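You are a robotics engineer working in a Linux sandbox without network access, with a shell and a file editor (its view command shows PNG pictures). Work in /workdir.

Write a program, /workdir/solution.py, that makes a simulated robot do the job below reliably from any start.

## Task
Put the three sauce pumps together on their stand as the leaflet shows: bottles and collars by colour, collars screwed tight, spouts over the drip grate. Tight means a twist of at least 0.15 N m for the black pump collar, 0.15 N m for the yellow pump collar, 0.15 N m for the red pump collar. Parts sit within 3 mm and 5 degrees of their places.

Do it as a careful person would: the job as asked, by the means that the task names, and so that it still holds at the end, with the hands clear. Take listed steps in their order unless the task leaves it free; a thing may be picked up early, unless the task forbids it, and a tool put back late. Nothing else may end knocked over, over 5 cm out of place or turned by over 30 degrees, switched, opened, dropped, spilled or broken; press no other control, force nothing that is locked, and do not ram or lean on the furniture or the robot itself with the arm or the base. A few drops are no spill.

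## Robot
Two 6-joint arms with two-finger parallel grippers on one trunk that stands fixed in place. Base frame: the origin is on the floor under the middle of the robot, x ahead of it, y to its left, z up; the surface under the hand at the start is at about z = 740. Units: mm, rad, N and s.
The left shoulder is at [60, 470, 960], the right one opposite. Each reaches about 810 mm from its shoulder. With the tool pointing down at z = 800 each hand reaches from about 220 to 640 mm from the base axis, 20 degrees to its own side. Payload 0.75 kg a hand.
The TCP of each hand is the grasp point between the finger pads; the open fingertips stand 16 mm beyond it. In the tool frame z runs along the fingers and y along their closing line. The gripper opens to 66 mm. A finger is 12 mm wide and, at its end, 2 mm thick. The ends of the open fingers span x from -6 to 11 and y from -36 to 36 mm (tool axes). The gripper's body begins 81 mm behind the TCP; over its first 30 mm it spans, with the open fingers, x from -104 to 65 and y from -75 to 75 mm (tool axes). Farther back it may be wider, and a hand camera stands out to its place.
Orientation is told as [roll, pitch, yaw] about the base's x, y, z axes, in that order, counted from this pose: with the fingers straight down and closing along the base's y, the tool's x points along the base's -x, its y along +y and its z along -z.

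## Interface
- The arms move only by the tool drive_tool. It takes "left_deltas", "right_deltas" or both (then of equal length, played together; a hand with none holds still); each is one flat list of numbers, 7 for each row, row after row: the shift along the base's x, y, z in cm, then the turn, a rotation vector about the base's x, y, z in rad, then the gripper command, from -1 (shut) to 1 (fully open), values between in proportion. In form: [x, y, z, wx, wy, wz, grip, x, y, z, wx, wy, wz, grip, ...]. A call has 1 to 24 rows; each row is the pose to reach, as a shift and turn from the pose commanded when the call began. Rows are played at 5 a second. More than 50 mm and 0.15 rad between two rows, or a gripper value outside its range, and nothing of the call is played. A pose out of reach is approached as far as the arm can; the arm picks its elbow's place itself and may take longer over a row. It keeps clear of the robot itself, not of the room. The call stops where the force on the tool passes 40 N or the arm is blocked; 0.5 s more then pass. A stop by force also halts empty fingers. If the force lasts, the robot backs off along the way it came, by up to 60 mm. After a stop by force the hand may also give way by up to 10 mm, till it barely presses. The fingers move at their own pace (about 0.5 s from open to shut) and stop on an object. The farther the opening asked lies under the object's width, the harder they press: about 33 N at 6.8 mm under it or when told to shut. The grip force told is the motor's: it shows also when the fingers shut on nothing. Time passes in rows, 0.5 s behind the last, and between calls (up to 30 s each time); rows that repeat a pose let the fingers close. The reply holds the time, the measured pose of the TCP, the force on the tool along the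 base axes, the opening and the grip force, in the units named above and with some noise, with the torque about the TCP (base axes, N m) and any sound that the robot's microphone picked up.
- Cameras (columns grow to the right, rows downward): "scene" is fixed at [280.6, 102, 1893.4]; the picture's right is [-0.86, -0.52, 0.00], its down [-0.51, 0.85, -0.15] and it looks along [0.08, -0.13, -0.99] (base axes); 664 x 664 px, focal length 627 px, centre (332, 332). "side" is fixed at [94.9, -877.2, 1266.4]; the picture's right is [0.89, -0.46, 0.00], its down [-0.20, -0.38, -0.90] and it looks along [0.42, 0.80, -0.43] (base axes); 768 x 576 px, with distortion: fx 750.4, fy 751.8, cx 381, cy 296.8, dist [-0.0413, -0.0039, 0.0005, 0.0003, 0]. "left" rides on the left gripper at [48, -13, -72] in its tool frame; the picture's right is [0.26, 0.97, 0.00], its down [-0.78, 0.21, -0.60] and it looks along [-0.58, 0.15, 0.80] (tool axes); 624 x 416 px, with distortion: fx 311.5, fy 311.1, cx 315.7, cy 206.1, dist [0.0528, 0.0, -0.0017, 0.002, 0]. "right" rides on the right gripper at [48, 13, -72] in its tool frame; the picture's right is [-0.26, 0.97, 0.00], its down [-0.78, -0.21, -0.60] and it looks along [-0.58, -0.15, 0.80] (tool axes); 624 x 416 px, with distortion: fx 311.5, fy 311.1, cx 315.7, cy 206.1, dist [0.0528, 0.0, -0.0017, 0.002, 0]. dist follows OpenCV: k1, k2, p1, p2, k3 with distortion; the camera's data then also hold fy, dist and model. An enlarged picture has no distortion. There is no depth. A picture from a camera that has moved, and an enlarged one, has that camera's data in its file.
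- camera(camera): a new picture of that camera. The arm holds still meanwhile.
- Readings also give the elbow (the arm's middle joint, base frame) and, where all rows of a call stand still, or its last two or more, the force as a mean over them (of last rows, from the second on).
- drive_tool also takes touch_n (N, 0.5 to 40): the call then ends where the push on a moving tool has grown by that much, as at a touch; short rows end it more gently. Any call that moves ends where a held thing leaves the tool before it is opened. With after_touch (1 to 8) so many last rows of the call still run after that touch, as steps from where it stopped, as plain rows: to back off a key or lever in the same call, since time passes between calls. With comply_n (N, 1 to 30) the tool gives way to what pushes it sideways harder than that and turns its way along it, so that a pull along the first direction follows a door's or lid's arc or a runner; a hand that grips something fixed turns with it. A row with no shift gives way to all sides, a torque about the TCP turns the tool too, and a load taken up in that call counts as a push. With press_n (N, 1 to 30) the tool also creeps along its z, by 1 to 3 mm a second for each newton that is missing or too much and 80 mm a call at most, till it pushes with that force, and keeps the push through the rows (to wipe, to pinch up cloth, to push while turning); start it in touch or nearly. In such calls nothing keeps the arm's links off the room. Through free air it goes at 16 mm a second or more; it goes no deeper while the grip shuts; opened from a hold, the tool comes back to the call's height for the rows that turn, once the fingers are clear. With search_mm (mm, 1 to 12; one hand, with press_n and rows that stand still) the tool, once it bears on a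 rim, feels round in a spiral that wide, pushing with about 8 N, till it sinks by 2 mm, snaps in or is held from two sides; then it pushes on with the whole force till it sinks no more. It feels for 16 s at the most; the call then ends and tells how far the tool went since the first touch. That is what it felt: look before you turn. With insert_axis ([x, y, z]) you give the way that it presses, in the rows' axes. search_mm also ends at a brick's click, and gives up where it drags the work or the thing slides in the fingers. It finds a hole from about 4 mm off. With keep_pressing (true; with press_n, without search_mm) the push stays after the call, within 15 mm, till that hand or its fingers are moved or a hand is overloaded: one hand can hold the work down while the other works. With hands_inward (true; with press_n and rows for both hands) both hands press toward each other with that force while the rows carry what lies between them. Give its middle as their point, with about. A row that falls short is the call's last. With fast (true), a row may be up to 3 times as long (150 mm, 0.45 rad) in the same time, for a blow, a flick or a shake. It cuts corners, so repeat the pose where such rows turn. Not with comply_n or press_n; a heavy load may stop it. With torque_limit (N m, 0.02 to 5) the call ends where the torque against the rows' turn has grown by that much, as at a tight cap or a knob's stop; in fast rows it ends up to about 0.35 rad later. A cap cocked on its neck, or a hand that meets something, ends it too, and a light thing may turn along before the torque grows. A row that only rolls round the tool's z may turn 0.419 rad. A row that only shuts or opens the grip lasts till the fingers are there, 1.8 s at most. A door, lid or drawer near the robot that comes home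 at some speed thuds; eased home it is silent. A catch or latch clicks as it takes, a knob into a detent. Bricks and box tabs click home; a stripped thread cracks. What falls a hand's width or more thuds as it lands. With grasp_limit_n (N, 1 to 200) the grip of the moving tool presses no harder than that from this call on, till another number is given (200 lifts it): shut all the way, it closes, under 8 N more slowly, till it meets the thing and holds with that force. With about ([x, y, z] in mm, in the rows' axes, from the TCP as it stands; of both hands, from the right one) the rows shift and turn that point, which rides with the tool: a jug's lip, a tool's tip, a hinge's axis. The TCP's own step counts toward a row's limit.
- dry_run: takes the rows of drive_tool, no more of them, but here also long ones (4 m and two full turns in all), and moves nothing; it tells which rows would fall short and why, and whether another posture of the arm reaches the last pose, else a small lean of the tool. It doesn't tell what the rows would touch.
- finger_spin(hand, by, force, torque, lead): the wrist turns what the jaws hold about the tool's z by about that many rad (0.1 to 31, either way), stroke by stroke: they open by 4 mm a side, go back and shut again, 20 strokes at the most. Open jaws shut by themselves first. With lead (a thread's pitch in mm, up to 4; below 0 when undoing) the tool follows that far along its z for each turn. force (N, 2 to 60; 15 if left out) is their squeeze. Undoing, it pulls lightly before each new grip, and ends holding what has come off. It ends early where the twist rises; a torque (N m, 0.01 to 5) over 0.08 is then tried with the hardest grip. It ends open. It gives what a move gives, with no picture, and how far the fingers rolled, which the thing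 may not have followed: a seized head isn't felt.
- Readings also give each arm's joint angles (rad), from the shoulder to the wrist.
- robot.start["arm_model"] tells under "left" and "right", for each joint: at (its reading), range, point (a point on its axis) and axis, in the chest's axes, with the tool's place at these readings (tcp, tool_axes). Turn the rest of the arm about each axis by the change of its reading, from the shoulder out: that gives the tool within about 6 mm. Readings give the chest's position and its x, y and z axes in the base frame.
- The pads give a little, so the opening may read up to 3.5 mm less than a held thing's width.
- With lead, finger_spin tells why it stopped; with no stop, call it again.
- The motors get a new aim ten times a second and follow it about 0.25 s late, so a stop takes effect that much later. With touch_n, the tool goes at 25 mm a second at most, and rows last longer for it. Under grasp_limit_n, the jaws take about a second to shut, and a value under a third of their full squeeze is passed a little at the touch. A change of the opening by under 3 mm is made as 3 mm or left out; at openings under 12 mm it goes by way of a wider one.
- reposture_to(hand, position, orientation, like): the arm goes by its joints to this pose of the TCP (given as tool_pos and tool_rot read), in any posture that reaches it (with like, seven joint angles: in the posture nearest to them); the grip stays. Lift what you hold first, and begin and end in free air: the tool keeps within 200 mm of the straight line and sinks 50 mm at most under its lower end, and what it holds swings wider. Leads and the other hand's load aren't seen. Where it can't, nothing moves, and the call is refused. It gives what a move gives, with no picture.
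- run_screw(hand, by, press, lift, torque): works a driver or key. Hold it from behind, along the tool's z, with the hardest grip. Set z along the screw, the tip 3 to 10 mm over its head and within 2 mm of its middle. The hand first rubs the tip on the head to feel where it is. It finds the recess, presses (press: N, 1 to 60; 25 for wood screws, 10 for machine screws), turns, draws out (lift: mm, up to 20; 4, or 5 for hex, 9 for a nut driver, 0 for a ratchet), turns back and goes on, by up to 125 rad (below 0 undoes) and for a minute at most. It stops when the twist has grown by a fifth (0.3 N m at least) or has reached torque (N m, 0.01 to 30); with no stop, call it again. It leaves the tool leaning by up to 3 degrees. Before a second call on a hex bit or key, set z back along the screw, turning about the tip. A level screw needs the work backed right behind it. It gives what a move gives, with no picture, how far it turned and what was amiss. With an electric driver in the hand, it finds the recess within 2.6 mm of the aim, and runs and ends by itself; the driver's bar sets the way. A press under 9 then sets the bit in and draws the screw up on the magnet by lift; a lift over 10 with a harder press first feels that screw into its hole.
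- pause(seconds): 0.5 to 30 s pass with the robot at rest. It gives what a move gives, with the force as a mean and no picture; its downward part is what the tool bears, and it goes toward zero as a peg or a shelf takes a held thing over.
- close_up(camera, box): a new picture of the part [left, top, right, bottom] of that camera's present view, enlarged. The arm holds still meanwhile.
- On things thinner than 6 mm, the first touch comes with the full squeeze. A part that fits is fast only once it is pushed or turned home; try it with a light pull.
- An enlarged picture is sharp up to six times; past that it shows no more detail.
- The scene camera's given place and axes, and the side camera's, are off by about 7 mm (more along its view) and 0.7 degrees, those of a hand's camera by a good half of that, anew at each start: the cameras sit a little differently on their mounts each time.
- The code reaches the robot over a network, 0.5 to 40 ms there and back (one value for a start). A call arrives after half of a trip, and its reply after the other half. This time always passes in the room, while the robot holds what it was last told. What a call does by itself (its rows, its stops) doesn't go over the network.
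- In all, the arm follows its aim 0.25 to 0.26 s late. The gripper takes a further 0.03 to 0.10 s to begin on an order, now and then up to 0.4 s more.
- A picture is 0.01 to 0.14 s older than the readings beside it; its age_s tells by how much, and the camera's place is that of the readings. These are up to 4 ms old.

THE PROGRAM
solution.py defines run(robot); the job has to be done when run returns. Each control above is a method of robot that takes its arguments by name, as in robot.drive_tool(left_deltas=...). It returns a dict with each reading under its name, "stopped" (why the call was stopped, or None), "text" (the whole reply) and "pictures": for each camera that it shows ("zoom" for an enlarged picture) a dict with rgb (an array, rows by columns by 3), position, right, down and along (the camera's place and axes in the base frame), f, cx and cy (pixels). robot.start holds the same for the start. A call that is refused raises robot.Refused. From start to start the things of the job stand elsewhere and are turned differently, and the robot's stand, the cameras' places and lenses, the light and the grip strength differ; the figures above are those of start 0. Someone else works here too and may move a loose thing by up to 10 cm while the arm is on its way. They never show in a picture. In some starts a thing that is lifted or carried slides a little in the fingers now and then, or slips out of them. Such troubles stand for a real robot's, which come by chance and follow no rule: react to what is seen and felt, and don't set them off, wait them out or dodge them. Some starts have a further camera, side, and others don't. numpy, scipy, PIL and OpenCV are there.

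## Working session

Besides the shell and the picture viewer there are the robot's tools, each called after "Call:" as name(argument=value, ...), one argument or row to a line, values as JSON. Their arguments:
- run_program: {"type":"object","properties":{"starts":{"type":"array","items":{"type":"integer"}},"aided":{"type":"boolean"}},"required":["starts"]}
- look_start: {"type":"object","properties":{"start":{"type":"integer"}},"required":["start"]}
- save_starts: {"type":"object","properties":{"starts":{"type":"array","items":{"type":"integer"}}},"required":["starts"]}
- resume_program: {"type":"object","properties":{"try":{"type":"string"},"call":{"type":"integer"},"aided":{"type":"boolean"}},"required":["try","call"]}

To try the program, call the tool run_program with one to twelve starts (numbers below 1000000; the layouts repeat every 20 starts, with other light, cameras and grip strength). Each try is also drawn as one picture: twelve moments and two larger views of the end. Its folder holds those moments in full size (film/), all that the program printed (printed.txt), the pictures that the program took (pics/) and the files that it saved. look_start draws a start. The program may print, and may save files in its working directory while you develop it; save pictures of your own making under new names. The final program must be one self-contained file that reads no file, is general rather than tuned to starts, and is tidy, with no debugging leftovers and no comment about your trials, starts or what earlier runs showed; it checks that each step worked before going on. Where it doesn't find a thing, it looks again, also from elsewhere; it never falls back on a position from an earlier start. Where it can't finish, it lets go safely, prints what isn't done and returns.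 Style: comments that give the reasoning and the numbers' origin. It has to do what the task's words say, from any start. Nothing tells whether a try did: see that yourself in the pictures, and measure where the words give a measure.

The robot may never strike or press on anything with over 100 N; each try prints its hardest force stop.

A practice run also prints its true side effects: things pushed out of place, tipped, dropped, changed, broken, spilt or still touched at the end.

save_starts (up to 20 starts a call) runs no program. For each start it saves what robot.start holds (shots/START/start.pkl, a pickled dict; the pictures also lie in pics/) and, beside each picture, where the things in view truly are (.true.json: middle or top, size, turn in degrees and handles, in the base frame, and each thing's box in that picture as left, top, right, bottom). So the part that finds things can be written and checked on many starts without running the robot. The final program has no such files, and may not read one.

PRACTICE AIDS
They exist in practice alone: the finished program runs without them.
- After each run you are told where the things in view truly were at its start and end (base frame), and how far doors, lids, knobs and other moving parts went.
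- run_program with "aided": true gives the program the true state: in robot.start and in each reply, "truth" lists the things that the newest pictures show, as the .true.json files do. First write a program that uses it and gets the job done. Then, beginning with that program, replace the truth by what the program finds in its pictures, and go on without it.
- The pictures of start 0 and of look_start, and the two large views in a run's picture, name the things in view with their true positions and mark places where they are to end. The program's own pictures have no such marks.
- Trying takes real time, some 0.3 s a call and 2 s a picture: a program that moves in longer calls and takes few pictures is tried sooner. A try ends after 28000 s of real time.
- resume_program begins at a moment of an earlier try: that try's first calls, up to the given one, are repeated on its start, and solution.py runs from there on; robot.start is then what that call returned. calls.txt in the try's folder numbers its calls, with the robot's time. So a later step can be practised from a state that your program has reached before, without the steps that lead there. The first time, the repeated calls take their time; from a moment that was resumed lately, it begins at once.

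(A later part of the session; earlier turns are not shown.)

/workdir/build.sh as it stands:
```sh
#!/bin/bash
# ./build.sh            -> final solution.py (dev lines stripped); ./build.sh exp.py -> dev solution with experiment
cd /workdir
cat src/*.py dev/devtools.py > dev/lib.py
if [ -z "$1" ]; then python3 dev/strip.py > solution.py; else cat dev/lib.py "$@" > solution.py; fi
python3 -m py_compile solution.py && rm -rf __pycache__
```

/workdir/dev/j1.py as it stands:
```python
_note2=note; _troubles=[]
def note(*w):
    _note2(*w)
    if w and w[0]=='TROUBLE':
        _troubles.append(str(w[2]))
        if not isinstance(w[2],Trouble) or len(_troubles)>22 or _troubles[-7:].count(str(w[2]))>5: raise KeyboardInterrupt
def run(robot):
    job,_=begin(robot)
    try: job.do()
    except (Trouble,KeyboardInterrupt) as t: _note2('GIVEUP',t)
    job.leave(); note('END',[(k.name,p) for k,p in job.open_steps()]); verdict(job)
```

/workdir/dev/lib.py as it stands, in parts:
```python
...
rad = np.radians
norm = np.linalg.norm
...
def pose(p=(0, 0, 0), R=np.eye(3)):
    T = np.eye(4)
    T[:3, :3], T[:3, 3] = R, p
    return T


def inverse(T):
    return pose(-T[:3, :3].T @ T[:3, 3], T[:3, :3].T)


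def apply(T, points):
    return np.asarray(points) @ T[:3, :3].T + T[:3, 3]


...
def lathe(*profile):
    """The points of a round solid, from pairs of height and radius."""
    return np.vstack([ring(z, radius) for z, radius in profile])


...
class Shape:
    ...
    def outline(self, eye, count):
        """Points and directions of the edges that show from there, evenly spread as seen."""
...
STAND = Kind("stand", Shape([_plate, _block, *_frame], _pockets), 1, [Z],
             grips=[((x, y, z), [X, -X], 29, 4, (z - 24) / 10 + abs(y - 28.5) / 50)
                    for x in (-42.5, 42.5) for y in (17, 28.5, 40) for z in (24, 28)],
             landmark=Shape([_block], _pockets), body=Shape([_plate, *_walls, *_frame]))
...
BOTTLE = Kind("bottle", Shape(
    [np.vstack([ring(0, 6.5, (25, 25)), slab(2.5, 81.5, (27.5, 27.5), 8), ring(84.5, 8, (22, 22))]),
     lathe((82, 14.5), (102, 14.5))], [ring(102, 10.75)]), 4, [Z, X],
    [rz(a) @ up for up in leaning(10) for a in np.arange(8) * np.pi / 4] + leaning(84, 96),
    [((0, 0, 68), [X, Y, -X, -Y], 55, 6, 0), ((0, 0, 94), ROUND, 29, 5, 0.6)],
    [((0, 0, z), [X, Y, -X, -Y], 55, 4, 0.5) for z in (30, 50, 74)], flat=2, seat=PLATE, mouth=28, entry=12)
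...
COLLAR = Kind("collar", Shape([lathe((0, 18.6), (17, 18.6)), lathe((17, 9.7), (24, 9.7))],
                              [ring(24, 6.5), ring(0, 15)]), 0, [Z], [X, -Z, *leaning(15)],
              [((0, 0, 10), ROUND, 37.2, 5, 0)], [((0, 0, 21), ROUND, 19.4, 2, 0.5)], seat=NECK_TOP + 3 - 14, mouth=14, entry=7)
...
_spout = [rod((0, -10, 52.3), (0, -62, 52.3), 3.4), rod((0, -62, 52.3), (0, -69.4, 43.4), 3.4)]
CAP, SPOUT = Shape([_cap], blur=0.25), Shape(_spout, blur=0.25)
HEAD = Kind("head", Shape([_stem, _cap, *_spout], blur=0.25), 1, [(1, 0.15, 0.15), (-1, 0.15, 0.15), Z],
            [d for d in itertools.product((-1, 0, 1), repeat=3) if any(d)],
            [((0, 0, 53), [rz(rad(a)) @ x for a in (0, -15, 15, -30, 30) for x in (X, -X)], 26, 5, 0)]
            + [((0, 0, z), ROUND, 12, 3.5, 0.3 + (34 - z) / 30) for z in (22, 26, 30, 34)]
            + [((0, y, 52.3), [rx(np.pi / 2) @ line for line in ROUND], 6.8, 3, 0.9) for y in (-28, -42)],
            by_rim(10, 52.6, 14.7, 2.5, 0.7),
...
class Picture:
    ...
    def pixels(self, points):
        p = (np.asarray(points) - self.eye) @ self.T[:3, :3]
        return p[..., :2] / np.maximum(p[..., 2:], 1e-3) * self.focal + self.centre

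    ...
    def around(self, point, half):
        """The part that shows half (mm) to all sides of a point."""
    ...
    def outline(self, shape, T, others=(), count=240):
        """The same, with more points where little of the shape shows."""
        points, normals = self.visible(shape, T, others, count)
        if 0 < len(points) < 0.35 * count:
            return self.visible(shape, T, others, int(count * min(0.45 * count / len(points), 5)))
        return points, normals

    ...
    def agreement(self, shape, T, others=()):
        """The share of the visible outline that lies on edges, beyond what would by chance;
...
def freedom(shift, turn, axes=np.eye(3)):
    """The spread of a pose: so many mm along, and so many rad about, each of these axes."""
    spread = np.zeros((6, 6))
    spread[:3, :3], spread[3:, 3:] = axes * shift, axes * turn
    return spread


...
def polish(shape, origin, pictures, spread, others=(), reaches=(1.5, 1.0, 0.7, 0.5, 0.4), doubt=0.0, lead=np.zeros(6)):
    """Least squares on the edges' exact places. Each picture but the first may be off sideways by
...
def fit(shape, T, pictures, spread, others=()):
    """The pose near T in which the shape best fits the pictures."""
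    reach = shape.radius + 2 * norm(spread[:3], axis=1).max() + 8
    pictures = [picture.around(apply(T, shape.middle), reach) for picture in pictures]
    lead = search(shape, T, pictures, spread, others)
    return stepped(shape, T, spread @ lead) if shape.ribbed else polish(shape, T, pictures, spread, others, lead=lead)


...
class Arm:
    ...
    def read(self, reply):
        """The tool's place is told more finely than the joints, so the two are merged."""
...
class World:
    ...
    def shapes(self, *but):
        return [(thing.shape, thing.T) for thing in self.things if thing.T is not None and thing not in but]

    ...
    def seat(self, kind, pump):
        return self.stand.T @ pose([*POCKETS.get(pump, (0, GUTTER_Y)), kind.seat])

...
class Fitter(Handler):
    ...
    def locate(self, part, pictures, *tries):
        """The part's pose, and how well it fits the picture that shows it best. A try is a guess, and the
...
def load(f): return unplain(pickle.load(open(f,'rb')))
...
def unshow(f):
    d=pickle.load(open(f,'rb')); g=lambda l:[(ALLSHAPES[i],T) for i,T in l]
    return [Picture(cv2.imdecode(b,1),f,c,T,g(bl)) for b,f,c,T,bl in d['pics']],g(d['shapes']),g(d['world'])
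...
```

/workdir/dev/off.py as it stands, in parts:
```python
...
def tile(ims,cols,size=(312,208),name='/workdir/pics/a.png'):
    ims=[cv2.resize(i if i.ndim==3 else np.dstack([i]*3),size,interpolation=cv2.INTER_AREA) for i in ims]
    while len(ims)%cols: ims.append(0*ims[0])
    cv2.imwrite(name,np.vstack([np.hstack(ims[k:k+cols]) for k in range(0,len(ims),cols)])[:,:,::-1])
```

```bash
cd /workdir; cat src/c_vision.py | sed -n 300,345p; cat dev/off.py | head -40; tail -5 runs/055_start121/printed.txt; ls runs/055_start121
```

```text
            close = 1 / (1 + (2 * offsets / window) ** 2) ** 2
            # Neighbouring points err together: a picture counts as 30 independent ones,
            # each good to a third of a pixel and to the shape's own blur.
            weight = clear * close * (30 / 400) / (0.33**2 + (shape.blur * scale) ** 2)
            normal, right = normal + J.T @ (J * weight[:, None]), right + J.T @ (weight * offsets)
        step = np.linalg.solve(normal, right)
        x = x + step
        T = stepped(shape, origin, spread @ x[:6])
        for picture, off in zip(pictures, step[6:].reshape(-1, 2)):
            picture.move(pose(picture.T[:3, :2] @ off * doubt))
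    return T


def fit(shape, T, pictures, spread, others=()):
    """The pose near T in which the shape best fits the pictures."""
    reach = shape.radius + 2 * norm(spread[:3], axis=1).max() + 8
    pictures = [picture.around(apply(T, shape.middle), reach) for picture in pictures]
    lead = search(shape, T, pictures, spread, others)
    return stepped(shape, T, spread @ lead) if shape.ribbed else polish(shape, T, pictures, spread, others, lead=lead)


def matched(kind, guess, pictures, spread, others):
    """The pose of a loose thing near a guess, and how well it fits close pictures; the worst of
    them counts most. A coil is found by its stripes, and then exactly by its edges."""
    shapes, T = [kind.shape] * kind.shape.ribbed + [kind.landmark], guess
    for k, shape in enumerate(shapes):
        T = fit(shape, T, pictures, spread * 0.4**k, others)
    scores = [np.mean([picture.evidence(shape, T, others) for shape in shapes]) for picture in pictures]
    return (np.mean(scores) + min(scores)) / 2, T


def from_above(pictures, low, high, scale):
    """What pictures from one eye show of a rectangle of the table, as one picture looking
    straight down, in which a flat thing has the same size everywhere."""
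    eye, size = pictures[0].eye, np.int_(np.subtract(high, low)[::-1] * scale)
    view = Picture(np.zeros((size[1], size[0], 3), np.uint8), scale * (eye[2] - TABLE), scale * (high - eye[:2])[::-1],
                   pose(eye, frame(-Z, -Y)), pictures[0].blockers)
    for picture in pictures:
        corners = np.float32([[0, 0], [1, 0], [1, 1], [0, 1]]) * picture.size * 0.2 + picture.size * 0.4
        H = cv2.getPerspectiveTransform(np.float32(corners), np.float32(view.pixels(eye + picture.rays(corners))))
        shrink = picture.scale(np.r_[np.add(low, high) / 2, TABLE]) / scale
        source = cv2.GaussianBlur(picture.rgb, (0, 0), 0.4 * shrink) if shrink > 1.5 else picture.rgb
        covered = cv2.warpPerspective(np.ones(source.shape[:2], np.uint8), H, size, flags=cv2.INTER_NEAREST) > 0
        view.rgb[covered] = cv2.warpPerspective(source, H, size, flags=cv2.INTER_CUBIC, borderMode=cv2.BORDER_REPLICATE)[covered]
    colours = view.rgb[::5, ::5].reshape(-1, 3)
    view.white = np.median(colours[colours[:, 2] >= np.percentile(colours[colours[:, 0] > 0, 2], 65)], 0) + 4.0
import sys,glob; sys.path.insert(0,'/workdir/dev')
from lib import *
import lib
lib.note=lambda *a:None
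def state(run,call):
    fs=sorted(glob.glob(f'/workdir/runs/{run}/state/*.pkl')); f=[f for f in fs if int(os.path.basename(f)[:4])<=call][-1]
    job,e=restore(None,f); job.truth=pickle.load(open(f,'rb'))['truth']; return job,e
def topview(job,extra=(),name='/workdir/pics/a.png',lo=(150,-650),hi=(900,700),s=1.0):
    im=np.full((int((hi[0]-lo[0])*s),int((hi[1]-lo[1])*s),3),255,np.uint8)
    for k,(sh,T) in enumerate([*job.world.shapes(),*extra]):
        for h in sh.hulls:
            p=apply(T,h.points); px=np.int32(np.c_[hi[1]-p[:,1],hi[0]-p[:,0]]*s)
            cv2.polylines(im,[cv2.convexHull(px)],True,(0,0,0) if k<len(job.world.shapes()) else (0,0,255))
    cv2.imwrite(name,im)
LAYOUTS=[f'050_start{40+k}' for k in range(10)]+[f'049_start{30+k}' for k in range(10)]
def truthname(t): return {'stand':'sauce stand','gutter':'drip gutter','grate':'drip grate','bottle':f'{t.colour} sauce bottle','collar':f'{t.colour} pump collar'}.get(t.kind.name,'pump '+t.kind.name)
def compare(job,truth):
    out=[]
    w=job.world; off=None
    for t in [w.stand,*w.parts]:
        c=[i for i in truth if i['name']==truthname(t)]
        if t.T is None: out.append((t.name,'lost')); continue
        if not c: continue
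        i=min(c,key=lambda i:norm(np.subtract(i['centre'],t.middle)[:2])); d=np.subtract(i['centre'],t.middle); tilt=np.degrees(angle(t.T[:3,2],Z))
        if t.kind is SPRING: tilt=min(tilt,180-tilt); i=dict(i,tilt=min(i['tilt'],180-i['tilt']))
        if norm(d[:2])>22 or abs(d[2])>7 or abs(tilt-i['tilt'])>14: out.append((t.name,np.round(d).tolist(),round(tilt),i['tilt'],round(float(t.score),2)))
    return out
LOOKS=[f'051_start{k}' for k in (60,61,62,65,67,69,73,74,75,77)]
def unpack(p):
    b,f,c,T,bl=p; return Picture(cv2.imdecode(b,1),f,c,T.copy(),[(ALLSHAPES[i],M) for i,M in bl])
def looks(run):
    job,_=state(run,999); d=pickle.load(open(f'/workdir/runs/{run}/looks.pkl','rb')); return job,d
def tile(ims,cols,size=(312,208),name='/workdir/pics/a.png'):
    ims=[cv2.resize(i if i.ndim==3 else np.dstack([i]*3),size,interpolation=cv2.INTER_AREA) for i in ims]
    while len(ims)%cols: ims.append(0*ims[0])
    cv2.imwrite(name,np.vstack([np.hstack(ims[k:k+cols]) for k in range(0,len(ims),cols)])[:,:,::-1])
fit_part: the stand is not where it was seen
fit_part: the fingers slipped off the collar
fit_part: the fingers slipped off the collar
fit_part: the red bottle is not where it was
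calls.txt
end.pkl
film
film.png
log.txt
pics
printed.txt
show
solution.py
state
trace.txt
```

```bash
cd /workdir; ./build.sh dev/j1.py; cat > dev/t5.py <<'E'
from off import *
import re,multiprocessing as mp
def one(f):
    run=f.split('/')[-3]; n=int(os.path.basename(f)[:4])
    l=[x for x in open(f'/workdir/runs/{run}/log.txt') if x.startswith(f'[{n} ') and 'check head spout' in x and 'TRUE' in x]
    if not l: return
    tr=eval(l[0].split('TRUE')[1])
    try: (P,),shapes,world=unshow(f)
    except Exception as e: return
    H=shapes[0][1]
    S=[T for s,T in world if s is STAND.shape]
    if not S or not tr: return
    S=S[0]; hx=(inverse(S)@H)[0,3]
    t=min(tr,key=lambda t:abs(t[0][0]-30*np.sin(rad(t[1]))-hx))
    if abs(t[0][0]-30*np.sin(rad(t[1]))-hx)>8: return
    px=85*round(hx/85); seat=lambda k:S@pose([px,28.5,k.seat])
    Hs=pose(H[:3,3],H[:3,:3])
    others=[(s,T) for s,T in world if norm((T[:3,3]-H[:3,3])[:2])>25 and s is not STAND.shape]+[(HEAD.shape,H)]
    B=fit(BOTTLE.shape,seat(BOTTLE),[P],freedom([1.5,1.5,.01],0.0001),others+[(COLLAR.shape,seat(COLLAR))]); sb=P.agreement(BOTTLE.shape,B,others+[(COLLAR.shape,seat(COLLAR))])
    C=fit(COLLAR.shape,seat(COLLAR),[P],freedom([1.5,1.5,.01],0.0001),others); sc=P.agreement(COLLAR.shape,C,others)
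    K=fit(CAP,seat(HEAD),[P],freedom([3,3,.01],0.0001)); sk=P.agreement(CAP,K)
    d=lambda A,B:(S[:3,:3].T@(A-B)[:3,3])[:2]
    return run,n,px,t[1],t[2],d(K,B),d(K,C),sb,sc,sk,t[0][2]
if __name__=='__main__':
    R=[r for r in mp.Pool(8).map(one,sorted(glob.glob('/workdir/runs/*/show/*spout.pkl'))) if r]
    pickle.dump(R,open('/tmp/t5.pkl','wb'))
    for tilt in range(9):
        a=[r for r in R if r[4]==tilt]
        if a:
            b=np.array([norm(r[5]) for r in a]); c=np.array([norm(r[6]) for r in a])
            print(tilt,len(a),'bottle',b.mean().round(2),b.std().round(2),'collar',c.mean().round(2),c.std().round(2),np.sort(c).round(1))
    print(np.percentile([r[7:10] for r in R],[5,50],axis=0))
E
cd dev; nproc; time python3 t5.py
```

```text
2
0 2 bottle 2.93 2.21 collar 0.9 0.26 [0.6 1.2]
1 8 bottle 1.6 1.26 collar 0.97 0.36 [0.3 0.7 0.9 0.9 1.1 1.1 1.2 1.6]
2 14 bottle 1.79 0.6 collar 1.88 0.4 [0.9 1.2 1.4 1.7 1.9 2.  2.  2.1 2.1 2.1 2.1 2.1 2.2 2.3]
3 42 bottle 2.72 1.19 collar 2.0 0.42 [1.2 1.3 1.4 1.4 1.4 1.5 1.5 1.6 1.6 1.6 1.6 1.7 1.7 1.7 1.8 1.8 1.9 1.9 1.9 1.9 2.  2.  2.  2.1 2.1 2.2 2.2 2.3 2.3 2.3 2.3 2.3 2.4 2.4 2.4 2.4 2.5 2.5 2.6 2.6 2.7 3. ]
4 48 bottle 2.72 0.68 collar 2.59 0.48 [1.5 1.8 1.9 2.  2.  2.  2.1 2.1 2.1 2.2 2.2 2.3 2.3 2.3 2.3 2.3 2.3 2.4 2.4 2.4 2.4 2.4 2.5 2.5 2.5 2.6 2.6 2.6 2.7 2.7 2.8 2.8 2.8 2.8 2.8 3.  3.1 3.2 3.2 3.2 3.2 3.2
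 3.2 3.2 3.3 3.3 3.5 3.6]
5 28 bottle 3.51 1.42 collar 3.12 0.49 [2.4 2.5 2.5 2.5 2.5 2.6 2.8 2.8 2.8 2.9 2.9 3.  3.  3.1 3.1 3.2 3.2 3.2 3.2 3.3 3.3 3.5 3.5 3.6 3.6 4.1 4.1 4.1]
6 20 bottle 3.56 0.46 collar 3.53 0.4 [2.9 3.1 3.1 3.1 3.2 3.3 3.3 3.3 3.4 3.4 3.5 3.5 3.6 3.8 3.8 3.8 3.9 4.  4.  4.6]
[[0.31 0.46 0.53]
 [0.42 0.54 0.65]]
real	0m16.770s
user	0m30.993s
sys	0m0.:00s
```

```bash
cd /workdir/dev; cat > t6.py <<'E'
from off import *
R=pickle.load(open('/tmp/t5.pkl','rb'))
rows=[]
for r in R:
    run,n,px,yaw,tilt,db,dc=r[:7]
    f=glob.glob(f'/workdir/runs/{run}/show/{n:04d}_spout.pkl')[0]
    d=pickle.load(open(f,'rb')); eye=d['pics'][0][3][:3,3]; H=d['shapes'][0][1]; S=[T for i,T in d['world'] if i==0][0]
    v=S[:3,:3].T@(eye-H[:3,3]); v=v[:2]/v[2]
    if abs(yaw)<8: rows.append([tilt,*dc,*v,*db]); print(run,n,px,yaw,tilt,dc,db,v)
A=np.array(rows); 
for cols in ([0],[0,4]):
    M=np.c_[A[:,cols],np.ones(len(A))]; c=np.linalg.lstsq(M,A[:,2],rcond=None)[0]; print(c,(M@c-A[:,2]).std())
E
python3 t6.py | cut -c1-110 | awk 'NR%2==0 || /^\[/'
```

```text
045_start5 1088 85 -1.0 4 [ 0.1  -3.45] [-0.21 -4.96] [ 0.13 -0.11]
045_start5 1090 0 1.0 3 [ 0.93 -1.88] [ 0.71 -3.77] [ 0.21 -0.11]
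045_start5 1092 -85 2.0 4 [ 0.27 -2.51] [-0.89 -2.73] [ 0.29 -0.11]
045_start5 1110 -85 0.0 3 [ 0.78 -2.57] [ 4.24 -4.68] [ 0.29 -0.11]
045_start5 1112 85 -1.0 5 [-0.35 -2.76] [-0.42 -5.06] [ 0.13 -0.11]
052_start89 1332 0 1.0 3 [ 1.25 -2.02] [ 0.84 -1.53] [ 0.03 -0.23]
052_start89 1422 -85 2.0 4 [ 0.54 -2.36] [ 0.22 -2.26] [ 0.1  -0.23]
052_start89 1424 85 1.0 5 [ 1.51 -3.28] [ 1.24 -2.75] [-0.03 -0.23]
052_start89 1439 -85 0.0 4 [-0.07 -2.28] [-0.42 -2.05] [ 0.1  -0.23]
052_start89 1441 0 1.0 4 [ 0.97 -2.22] [ 0.57 -1.72] [ 0.03 -0.23]
052_start96 1709 -85 -4.0 4 [ 0.36 -1.83] [-0.3   2.14] [-0.05  0.23]
052_start96 1863 0 -1.0 3 [ 0.14 -1.37] [ 0.2  -2.41] [-0.14  0.23]
052_start96 1957 85 0.0 3 [-0.87 -1.39] [-5.53  2.11] [-0.22  0.23]
052_start96 1959 0 -1.0 3 [ 0.06 -1.42] [-0.56 -1.92] [-0.14  0.23]
053_start103 4302 -85 2.0 6 [-0.94 -2.98] [-0.47 -5.19] [-0.   -0.13]
053_start104 2277 0 2.0 3 [ 0.09 -3.03] [-0.12 -1.9 ] [ 0.14 -0.21]
053_start104 2530 85 -3.0 4 [-1.17 -3.36] [-1.11 -2.33] [ 0.06 -0.21]
053_start104 2549 -85 1.0 6 [-0.71 -3.73] [-1.28 -2.74] [ 0.23 -0.21]
053_start104 2551 85 1.0 4 [-0.49 -3.18] [-0.42 -2.14] [ 0.06 -0.21]
053_start104 2571 0 -1.0 5 [-1.48 -3.8 ] [-1.65 -2.71] [ 0.14 -0.21]
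053_start104 2573 0 -1.0 5 [-1.52 -3.8 ] [-1.66 -2.71] [ 0.14 -0.21]
053_start105 1200 -85 1.0 2 [-0.16 -1.97] [ 0.16 -2.17] [-0.04 -0.23]
053_start105 1332 85 0.0 6 [-0.9  -3.72] [-0.09 -3.55] [-0.21 -0.23]
053_start105 1334 0 1.0 2 [ 0.72 -2.2 ] [ 0.53 -1.45] [-0.13 -0.23]
053_start106 1314 -85 0.0 5 [ 1.14 -2.11] [ 1.24 -1.62] [-0.12 -0.05]
053_start106 1461 85 1.0 3 [-0.42 -2.35] [-4.46 -1.81] [-0.28 -0.05]
053_start106 1463 0 2.0 6 [ 0.86 -3.43] [ 1.24 -3.2 ] [-0.2  -0.05]
053_start106 1465 -85 3.0 5 [ 0.43 -2.55] [ 0.91 -1.64] [-0.12 -0.05]
053_start106 1484 -85 1.0 5 [ 1.16 -2.18] [ 0.95 -1.6 ] [-0.12 -0.05]
053_start106 1486 85 1.0 3 [-0.23 -2.41] [-3.82 -1.86] [-0.28 -0.05]
053_start108 1400 -85 0.0 6 [ 0.36 -3.1 ] [ 0.33 -3.34] [-0.07 -0.16]
053_start108 1602 85 -1.0 6 [-1.64 -3.63] [-0.87 -3.25] [-0.22 -0.16]
053_start108 1604 0 1.0 6 [ 0.72 -3.52] [ 1.16 -3.58] [-0.14 -0.16]
053_start111 1517 -85 1.0 1 [ 0.38 -0.83] [ 0.32 -0.86] [0.16 0.28]
053_start111 1720 85 1.0 3 [ 0.42 -1.97] [ 0.48 -2.31] [-0.01  0.28]
053_start111 1722 0 1.0 4 [ 1.21 -2.34] [ 0.87 -2.06] [0.08 0.28]
053_start114 3098 -85 -3.0 4 [ 0.93 -1.72] [ 2.4  -1.93] [0.34 0.01]
053_start114 3253 0 -1.0 6 [-0.34 -3.26] [-0.02 -3.4 ] [0.26 0.01]
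053_start114 3348 -85 2.0 4 [ 1.22 -1.96] [ 2.73 -2.16] [0.34 0.01]
053_start114 3350 85 1.0 2 [ 0.2  -2.11] [-0.08 -1.55] [0.18 0.01]
053_start114 3369 -85 -1.0 4 [ 0.58 -2.09] [ 2.03 -1.94] [0.35 0.01]
053_start114 3371 0 -2.0 6 [-0.   -3.51] [ 0.22 -3.48] [0.26 0.01]
054_start120 598 -85 3.0 1 [-0.25 -1.09] [ 0.4  -1.29] [-0.2  -0.14]
054_start120 631 -85 0.0 4 [-2.24 -2.31] [-1.6  -2.59] [-0.2  -0.14]
054_start121 575 85 1.0 3 [ 0.66 -1.59] [-2.83  1.9 ] [-0.2   0.19]
054_start124 716 -85 1.0 5 [-0.48 -2.93] [-1.05 -3.31] [ 0.33 -0.18]
054_start126 694 85 1.0 3 [-0.29 -2.27] [-3.91  2.12] [-0.17  0.22]
054_start127 618 85 0.0 5 [-0.33 -3.09] [-1.01 -3.42] [ 0.15 -0.14]
054_start131 548 85 0.0 3 [-0.2  -2.32] [ 0.65 -2.66] [-0.3  -0.14]
054_start132 596 85 1.0 3 [ 0.22 -1.48] [ 0.03 -2.26] [-0.26  0.22]
054_start133 689 -85 -3.0 5 [-1.   -3.04] [-0.34 -5.76] [-0.13 -0.15]
054_start134 633 -85 -2.0 3 [-0.89 -2.14] [-1.62 -1.44] [ 0.38 -0.34]
054_start136 635 85 0.0 5 [-0.34 -2.49] [-0.02 -2.99] [-0.3   0.19]
054_start138 602 85 6.0 2 [-0.59 -1.85] [-0.6  -1.74] [-0.3   0.02]
054_start139 625 85 -6.0 2 [-0.53 -1.27] [ 0.04 -1.82] [ 0.15 -0.01]
055_start127 526 85 2.0 4 [ 1.09 -2.47] [ 0.69 -3.17] [ 0.15 -0.1 ]
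055_start132 578 85 1.0 3 [ 0.25 -2.3 ] [ 0.77 -2.65] [-0.24  0.23]
055_start139 602 85 1.0 4 [ 0.08 -2.16] [-0.3  -2.81] [ 0.15 -0.01]
[-0.44 -0.72] 0.4859527684822839
[-0.38  1.41 -0.86] 0.4303811797049221
```

```bash
cd /workdir/dev; cat > t7.py <<'E'
from off import *
import multiprocessing as mp
R=pickle.load(open('/tmp/t5.pkl','rb'))
COLS=[COLLAR.shape,Shape([lathe((16.5,18.6),(17,18.6))]),Shape([lathe((0,18.2),(17,18.2))]),Shape([lathe((0,19),(17,19))])]
CAPS=[CAP,Shape([lathe((45.3,13),(60,13))],blur=.25),Shape([lathe((58,13),(59,13))],blur=.25)]
def one(r):
    run,n,px,yaw,tilt=r[:5]
    (P,),shapes,world=unshow(f'/workdir/runs/{run}/show/{n:04d}_spout.pkl'); H=shapes[0][1]; S=[T for s,T in world if s is STAND.shape][0]
    seat=lambda k:S@pose([px,28.5,k.seat]); v=S[:3,:3].T@(P.eye-H[:3,3]); v=v[:2]/v[2]
    others=[(s,T) for s,T in world if norm((T[:3,3]-H[:3,3])[:2])>25 and s is not STAND.shape]+[(HEAD.shape,H)]
    d=lambda A:(inverse(S)@A)[:2,3]
    return tilt,v,[d(fit(c,seat(COLLAR),[P],freedom([1.5,1.5,.01],0.0001),others)) for c in COLS],[d(fit(c,seat(HEAD),[P],freedom([3,3,.01],0.0001),[(SPOUT,H)])) for c in CAPS],px
if __name__=='__main__':
    A=mp.Pool(2).map(one,R); t=np.array([a[0] for a in A]); v=np.array([a[1] for a in A]); px=np.array([a[4] for a in A])
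    for i in range(len(COLS)):
        for j in range(len(CAPS)):
            best=[]
            for k in np.arange(-4,4,.25):
                o=norm(np.array([a[3][j]-a[2][i] for a in A])-k*v,axis=1); c=np.polyfit(t,o,1); res=(np.polyval(c,t)-o)/c[0]
                best.append((res.std().round(2),k,c,[res[px==p].std().round(2) for p in(-85,0,85)]))
            print(i,j,min(best,key=lambda b:b[0]))
E
time python3 t7.py
```

```text
0 0 (np.float64(0.91), np.float64(1.0), array([0.47, 0.68]), [np.float64(0.9), np.float64(1.04), np.float64(0.79)])
0 1 (np.float64(0.98), np.float64(1.25), array([0.51, 0.83]), [np.float64(0.94), np.float64(1.05), np.float64(0.95)])
0 2 (np.float64(0.88), np.float64(0.25), array([0.6 , 0.66]), [np.float64(0.89), np.float64(0.81), np.float64(0.87)])
1 0 (np.float64(3.14), np.float64(-2.75), array([0.41, 1.58]), [np.float64(2.85), np.float64(2.71), np.float64(3.4)])
1 1 (np.float64(3.09), np.float64(-2.0), array([0.44, 1.68]), [np.float64(2.91), np.float64(2.62), np.float64(3.28)])
1 2 (np.float64(2.58), np.float64(-3.0), array([0.53, 1.51]), [np.float64(2.52), np.float64(2.26), np.float64(2.66)])
2 0 (np.float64(0.84), np.float64(-1.0), array([0.51, 0.74]), [np.float64(0.86), np.float64(0.9), np.float64(0.79)])
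2 1 (np.float64(0.87), np.float64(-0.5), array([0.55, 0.9 ]), [np.float64(0.9), np.float64(0.85), np.float64(0.86)])
2 2 (np.float64(0.85), np.float64(-1.5), array([0.63, 0.74]), [np.float64(0.88), np.float64(0.85), np.float64(0.8)])
3 0 (np.float64(0.84), np.float64(0.25), array([0.47, 0.74]), [np.float64(0.84), np.float64(0.89), np.float64(0.73)])
3 1 (np.float64(0.85), np.float64(1.0), array([0.5 , 0.93]), [np.float64(0.9), np.float64(0.78), np.float64(0.78)])
3 2 (np.float64(0.9), np.float64(-0.5), array([0.59, 0.75]), [np.float64(0.94), np.float64(0.92), np.float64(0.81)])
real	0m24.179s
user	0m44.509s
sys	0m1.945s
```

```bash
cd /workdir/dev; cat > t8.py <<'E'
from off import *
import multiprocessing as mp
R=pickle.load(open('/tmp/t5.pkl','rb'))
def one(r):
    run,n,px,yaw,tilt=r[:5]
    fs=[f for f in sorted(glob.glob(f'/workdir/runs/{run}/show/*locate.pkl')) if n<int(os.path.basename(f)[:4])<=n+6]
    if not fs: return
    Ps,shapes,world=unshow(fs[0]); H=shapes[0][1]; S=[T for s,T in world if s is STAND.shape][0]
    if shapes[0][0] is not HEAD.shape or len(Ps)!=1 or abs((inverse(S)@H)[0,3]-px)>8: return
    P=Ps[0]
    seat=lambda k:S@pose([px,28.5,k.seat]); v=S[:3,:3].T@(P.eye-H[:3,3]-Z*50); v=v[:2]/v[2]
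    others=[(s,T) for s,T in world if norm((T[:3,3]-H[:3,3])[:2])>25 and s is not STAND.shape]+[(HEAD.shape,H)]
    d=lambda A:(inverse(S)@A)[:3,3]
    C=polish(COLLAR.shape,seat(COLLAR),[P],freedom([.5,.5,.2],0.0001),others,(1,.7,.5,.4))
    K=fit(CAP,seat(HEAD),[P],freedom([3,3,.01],0.0001),[(SPOUT,H)])
    K2=fit(CAP,seat(HEAD),[P],freedom([3,3,1],0.0001),[(SPOUT,H)])
    return tilt,v,d(C),d(K),d(K2),(inverse(S)@H),r[6],px,run,n,yaw
if __name__=='__main__':
    A=[a for a in mp.Pool(2).map(one,R) if a]; pickle.dump(A,open('/tmp/t8.pkl','wb')); print(len(A))
    t=np.array([a[0] for a in A]); v=np.array([a[1] for a in A])
    def rep(name,o,vs=v):
        best=[]
        for k in np.arange(-4,4,.25):
            m=norm(o-k*vs,axis=1); c=np.polyfit(t,m,1); res=(np.polyval(c,t)-m)/c[0]; best.append((res.std().round(2),k,c))
        print(name,min(best,key=lambda b:b[0]))
    rep('cap-collar',np.array([(a[3]-a[2])[:2] for a in A]))
    rep('cap z free',np.array([(a[4]-a[2])[:2] for a in A]))
    rep('cap-seat',np.array([a[3][:2]-[a[7],28.5] for a in A]))
    rep('whole head at 53',np.array([apply(a[5],Z*53)[:2]-[a[7],28.5] for a in A]))
    rep('whole head axis',np.array([a[5][:2,2]*30 for a in A]))
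    rep('scene',np.array([a[6] for a in A]),0*v)
    rep('mean',np.array([(a[6]+(a[3]-a[2])[:2])/2 for a in A]))
    print(np.mean([a[4][2] for a in A]),np.std([a[4][2] for a in A]),norm(v,axis=1).mean())
E
time python3 t8.py
```

```text
80
cap-collar (np.float64(1.54), np.float64(0.0), array([0.47, 0.81]))
cap z free (np.float64(1.61), np.float64(0.75), array([0.41, 0.92]))
cap-seat (np.float64(1.6), np.float64(-0.5), array([0.45, 0.84]))
whole head at 53 (np.float64(1.74), np.float64(0.75), array([0.36, 0.95]))
whole head axis (np.float64(1.95), np.float64(-0.75), array([0.16, 0.56]))
scene (np.float64(0.93), np.float64(-4.0), array([0.48, 0.59]))
mean (np.float64(0.92), np.float64(0.0), array([0.49, 0.63]))
101.45654061471832 1.0492521975798499 0.5028878192670644
real	0m7.469s
user	0m12.855s
sys	0m0.538s
```

```bash
cd /workdir/dev; cat > t9.py <<'E'
from off import *
R=pickle.load(open('/tmp/t5.pkl','rb'))
ims=[]
R=sorted(R,key=lambda r:-abs(norm(r[6])-0.68-.47*r[4]))
seen=set()
for r in R:
    run,n,px,yaw,tilt=r[:5]
    if (run,px) in seen: continue
    seen.add((run,px))
    (P,),shapes,world=unshow(f'/workdir/runs/{run}/show/{n:04d}_spout.pkl'); H=shapes[0][1]; S=[T for s,T in world if s is STAND.shape][0]
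    seat=lambda k:S@pose([px,28.5,k.seat])
    C=fit(COLLAR.shape,seat(COLLAR),[P],freedom([1.5,1.5,.01],0.0001),[(HEAD.shape,H)]); K=fit(CAP,seat(HEAD),[P],freedom([3,3,.01],0.0001))
    Q=P.around(apply(seat(HEAD),Z*25),36); s=300/Q.size[0]
    im=cv2.resize(np.uint8(255*(Q.rgb/255)**.7),None,fx=s,fy=s,interpolation=cv2.INTER_CUBIC)
    for sh,T,o in (COLLAR.shape,C,[(HEAD.shape,H)]),(CAP,K,[]):
        for u in (Q.pixels(Q.outline(sh,T,o,90)[0])+.5)*s-.5: im[int(round(np.clip(u[1],0,im.shape[0]-1))),int(round(np.clip(u[0],0,im.shape[1]-1)))]=(0,255,0)
    cv2.putText(im,f'{tilt} {(norm(r[6])-.68)/.47:.1f}',(5,20),0,.7,(255,255,255),2); ims.append(im)
    if len(ims)==8: break
tile(ims,4,(300,300))
E
python3 t9.py
```

```text
(no output)
```

View /workdir/pics/a.png

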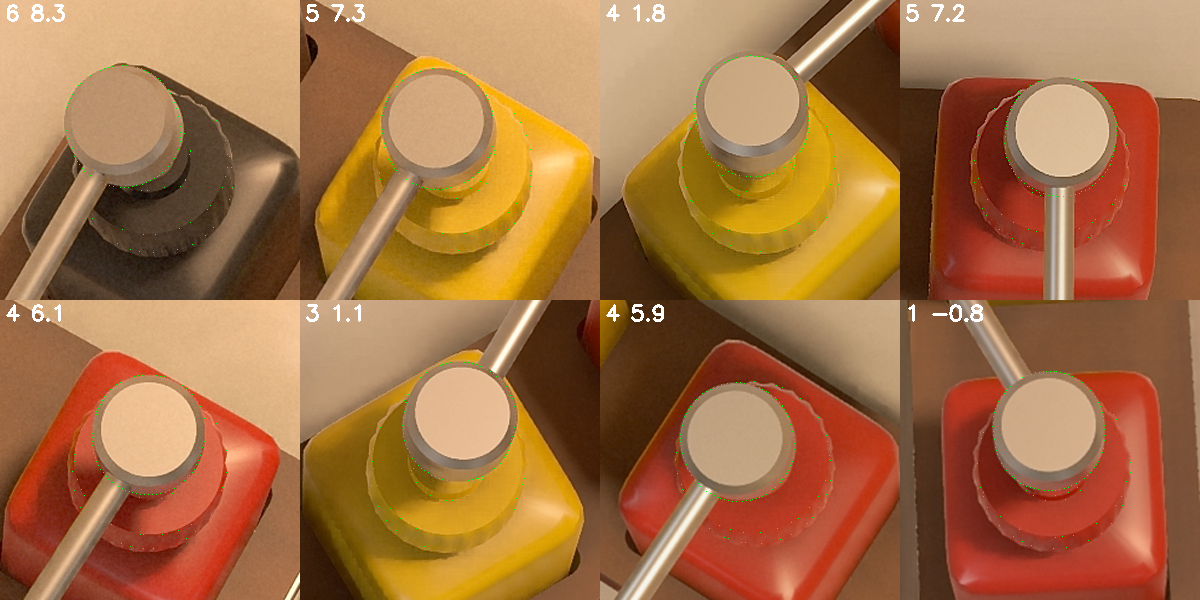

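```bash
cd /workdir/dev; sed -n 1,75p ../src/b_shapes.py | grep -n -A22 "^class Shape"; cat > t7.py <<'E'
from off import *
import multiprocessing as mp
R=pickle.load(open('/tmp/t5.pkl','rb'))
COLS=[COLLAR.shape,Shape([lathe((0,18.2),(17,18.2)),lathe((17,9.7),(24,9.7))]),Shape([lathe((0,18.6),(17,18.6))],blur=.4),
   Shape([h.points+Z*(BOTTLE.seat-COLLAR.seat) for h in BOTTLE.shape.hulls[:1]]+[h.points for h in COLLAR.shape.hulls],blur=.3)]
CAPS=[Shape([lathe((59.9,r),(60,r))]) for r in (11,11.4,11.8)]
def one(r):
    run,n,px,yaw,tilt=r[:5]
    (P,),shapes,world=unshow(f'/workdir/runs/{run}/show/{n:04d}_spout.pkl'); H=shapes[0][1]; S=[T for s,T in world if s is STAND.shape][0]
    seat=lambda k:S@pose([px,28.5,k.seat]); v=S[:3,:3].T@(P.eye-H[:3,3]); v=v[:2]/v[2]
    others=[(s,T) for s,T in world if norm((T[:3,3]-H[:3,3])[:2])>25 and s is not STAND.shape]+[(HEAD.shape,H)]
    d=lambda A:(inverse(S)@A)[:2,3]
    Ks=[fit(c,seat(HEAD),[P],freedom([3,3,.01],0.0001)) for c in CAPS]
    return tilt,v,[d(fit(c,seat(COLLAR),[P],freedom([1.5,1.5,.01],0.0001),others)) for c in COLS],[d(K) for K in Ks],px,[P.agreement(c,K) for c,K in zip(CAPS,Ks)]
if __name__=='__main__':
    A=mp.Pool(2).map(one,R); t=np.array([a[0] for a in A]); v=np.array([a[1] for a in A]); px=np.array([a[4] for a in A])
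    print(np.mean([a[5] for a in A],0))
    for i in range(len(COLS)):
        for j in range(len(CAPS)):
            best=[]
            for k in np.arange(-4,4,.25):
                o=norm(np.array([a[3][j]-a[2][i] for a in A])-k*v,axis=1); c=np.polyfit(t,o,1); res=(np.polyval(c,t)-o)/c[0]
                best.append((float(res.std().round(2)),float(k),c,[float(res[px==p].std().round(2)) for p in(-85,0,85)],np.percentile(abs(res),[50,90])))
            print(i,j,min(best,key=lambda b:b[0]))
E
time python3 t7.py
```

```text
34:class Shape:
35-    def __init__(self, solids, marks=(), blur=0.15, ribbed=False, sides=1.0):
36-        """blur is how far (mm) highlights and rounded edges move the outline in a picture.
37-        A ribbed shape stands for a coil, which has no clean outline and is known by its stripes.
38-        sides is how much the edges along x count beside the others."""
39-        self.blur, self.ribbed = blur, ribbed
40-        self.hulls = [ConvexHull(points) for points in solids]
41-        self.corners = np.vstack([hull.points[hull.vertices] for hull in self.hulls])
42-        self.middle, self.half = (self.corners.min(0) + self.corners.max(0)) / 2, np.ptp(self.corners, axis=0) / 2
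43-        self.radius = norm(self.corners - self.middle, axis=1).max()
44-        self.levers = np.array([norm(np.cross(self.corners - self.middle, axis), axis=1).max() for axis in np.eye(3)])
45-        planes = [np.unique(np.round(hull.equations, 5), axis=0) for hull in self.hulls]
46-        self.planes, self.firsts = np.vstack(planes), np.cumsum([0] + [len(p) for p in planes[:-1]])
47-        # An edge is its two ends and the normals of its two faces. Marks get opposite normals,
48-        # which makes them count from every side.
49-        edges = [[a, b, Z, -Z] for loop in marks for a, b in zip(loop, np.roll(loop, -1, 0))]
50-        for hull in self.hulls:
51-            normals = hull.equations[:, :3]
52-            for (i, k), j in np.ndenumerate(hull.neighbors):
53-                if i < j and normals[i] @ normals[j] < 0.9999:
54-                    edges.append([*hull.points[np.delete(hull.simplices[i], k)], normals[i], normals[j]])
55-        self.edges = np.array(edges)
56-        self.sharp = (self.edges[:, 2] * self.edges[:, 3]).sum(1) < np.cos(rad(50))
[0.77 0.71 0.61]
0 0 (0.75, -0.25, array([0.61, 0.76]), [0.77, 0.75, 0.68], array([0.59, 1.21]))
0 1 (0.77, -2.0, array([0.62, 0.85]), [0.84, 0.73, 0.68], array([0.58, 1.24]))
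0 2 (0.94, -3.5, array([0.61, 0.89]), [0.99, 0.85, 0.91], array([0.7, 1.4]))
1 0 (0.51, 0.0, array([0.64, 0.71]), [0.54, 0.54, 0.44], array([0.33, 0.77]))
1 1 (0.55, -2.0, array([0.66, 0.79]), [0.62, 0.56, 0.46], array([0.34, 0.83]))
1 2 (0.72, -3.25, array([0.64, 0.85]), [0.75, 0.72, 0.69], array([0.39, 1.14]))
2 0 (0.81, -1.25, array([0.61, 0.87]), [0.84, 0.84, 0.72], array([0.62, 1.3 ]))
2 1 (0.83, -3.0, array([0.63, 0.95]), [0.92, 0.81, 0.73], array([0.62, 1.32]))
2 2 (1.01, -4.0, array([0.6 , 1.03]), [1.01, 1.01, 0.96], array([0.69, 1.47]))
3 0 (0.63, -1.5, array([0.63, 0.77]), [0.66, 0.57, 0.59], array([0.44, 1.03]))
3 1 (0.64, -3.25, array([0.64, 0.85]), [0.68, 0.56, 0.6], array([0.46, 0.98]))
3 2 (0.8, -4.0, array([0.61, 0.92]), [0.72, 0.73, 0.83], array([0.47, 1.28]))
real	0m29.303s
user	0m53.184s
sys	0m2.141s
```

```bash
cd /workdir/dev; python3 - <<'E'
s=open('t7.py').read()
i=s.index('COLS=');j=s.index('def one')
s=s[:i]+'''bot=[h.points+Z*(BOTTLE.seat-COLLAR.seat) for h in BOTTLE.shape.hulls[:1]]
col=lambda r,z=17,z0=0:[lathe((z0,r),(z,r)),lathe((z,9.7),(24,9.7))]
COLS=[Shape(col(17.8)),Shape(col(18)),Shape(col(18.2)),Shape(col(18),blur=.3),Shape(bot+col(18),blur=.3),Shape(col(18,17,1)),Shape(col(18,16,0))]
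CAPS=[Shape([lathe((59.9,r),(60,r))]) for r in (10.9,11.1)]
'''+s[j:]
open('t7.py','w').write(s)
E
time python3 t7.py
```

```text
[0.73 0.79]
0 0 (0.76, -1.0, array([0.64, 0.86]), [0.69, 1.02, 0.62], array([0.43, 1.25]))
0 1 (0.78, -2.0, array([0.64, 0.87]), [0.73, 1.04, 0.63], array([0.42, 1.28]))
1 0 (0.53, -0.25, array([0.65, 0.81]), [0.55, 0.54, 0.5], array([0.31, 0.83]))
1 1 (0.54, -1.25, array([0.64, 0.82]), [0.57, 0.54, 0.49], array([0.32, 0.83]))
2 0 (0.51, 0.25, array([0.65, 0.72]), [0.53, 0.54, 0.45], array([0.32, 0.75]))
2 1 (0.51, -0.5, array([0.64, 0.73]), [0.54, 0.54, 0.44], array([0.32, 0.75]))
3 0 (0.5, -0.25, array([0.65, 0.81]), [0.53, 0.47, 0.48], array([0.32, 0.8 ]))
3 1 (0.5, -1.0, array([0.64, 0.83]), [0.54, 0.47, 0.47], array([0.31, 0.83]))
4 0 (0.65, -0.25, array([0.62, 0.84]), [0.55, 0.9, 0.53], array([0.39, 0.91]))
4 1 (0.65, -1.25, array([0.62, 0.84]), [0.56, 0.9, 0.52], array([0.38, 0.87]))
5 0 (0.62, -0.25, array([0.63, 0.88]), [0.67, 0.57, 0.58], array([0.34, 0.84]))
5 1 (0.63, -1.25, array([0.62, 0.88]), [0.69, 0.58, 0.58], array([0.35, 0.86]))
6 0 (0.57, 0.5, array([0.65, 0.8 ]), [0.67, 0.43, 0.5], array([0.3 , 0.76]))
6 1 (0.57, -0.25, array([0.64, 0.82]), [0.69, 0.41, 0.49], array([0.32, 0.74]))
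real	0m33.340s
user	1m1.487s
sys	0m2.006s
```

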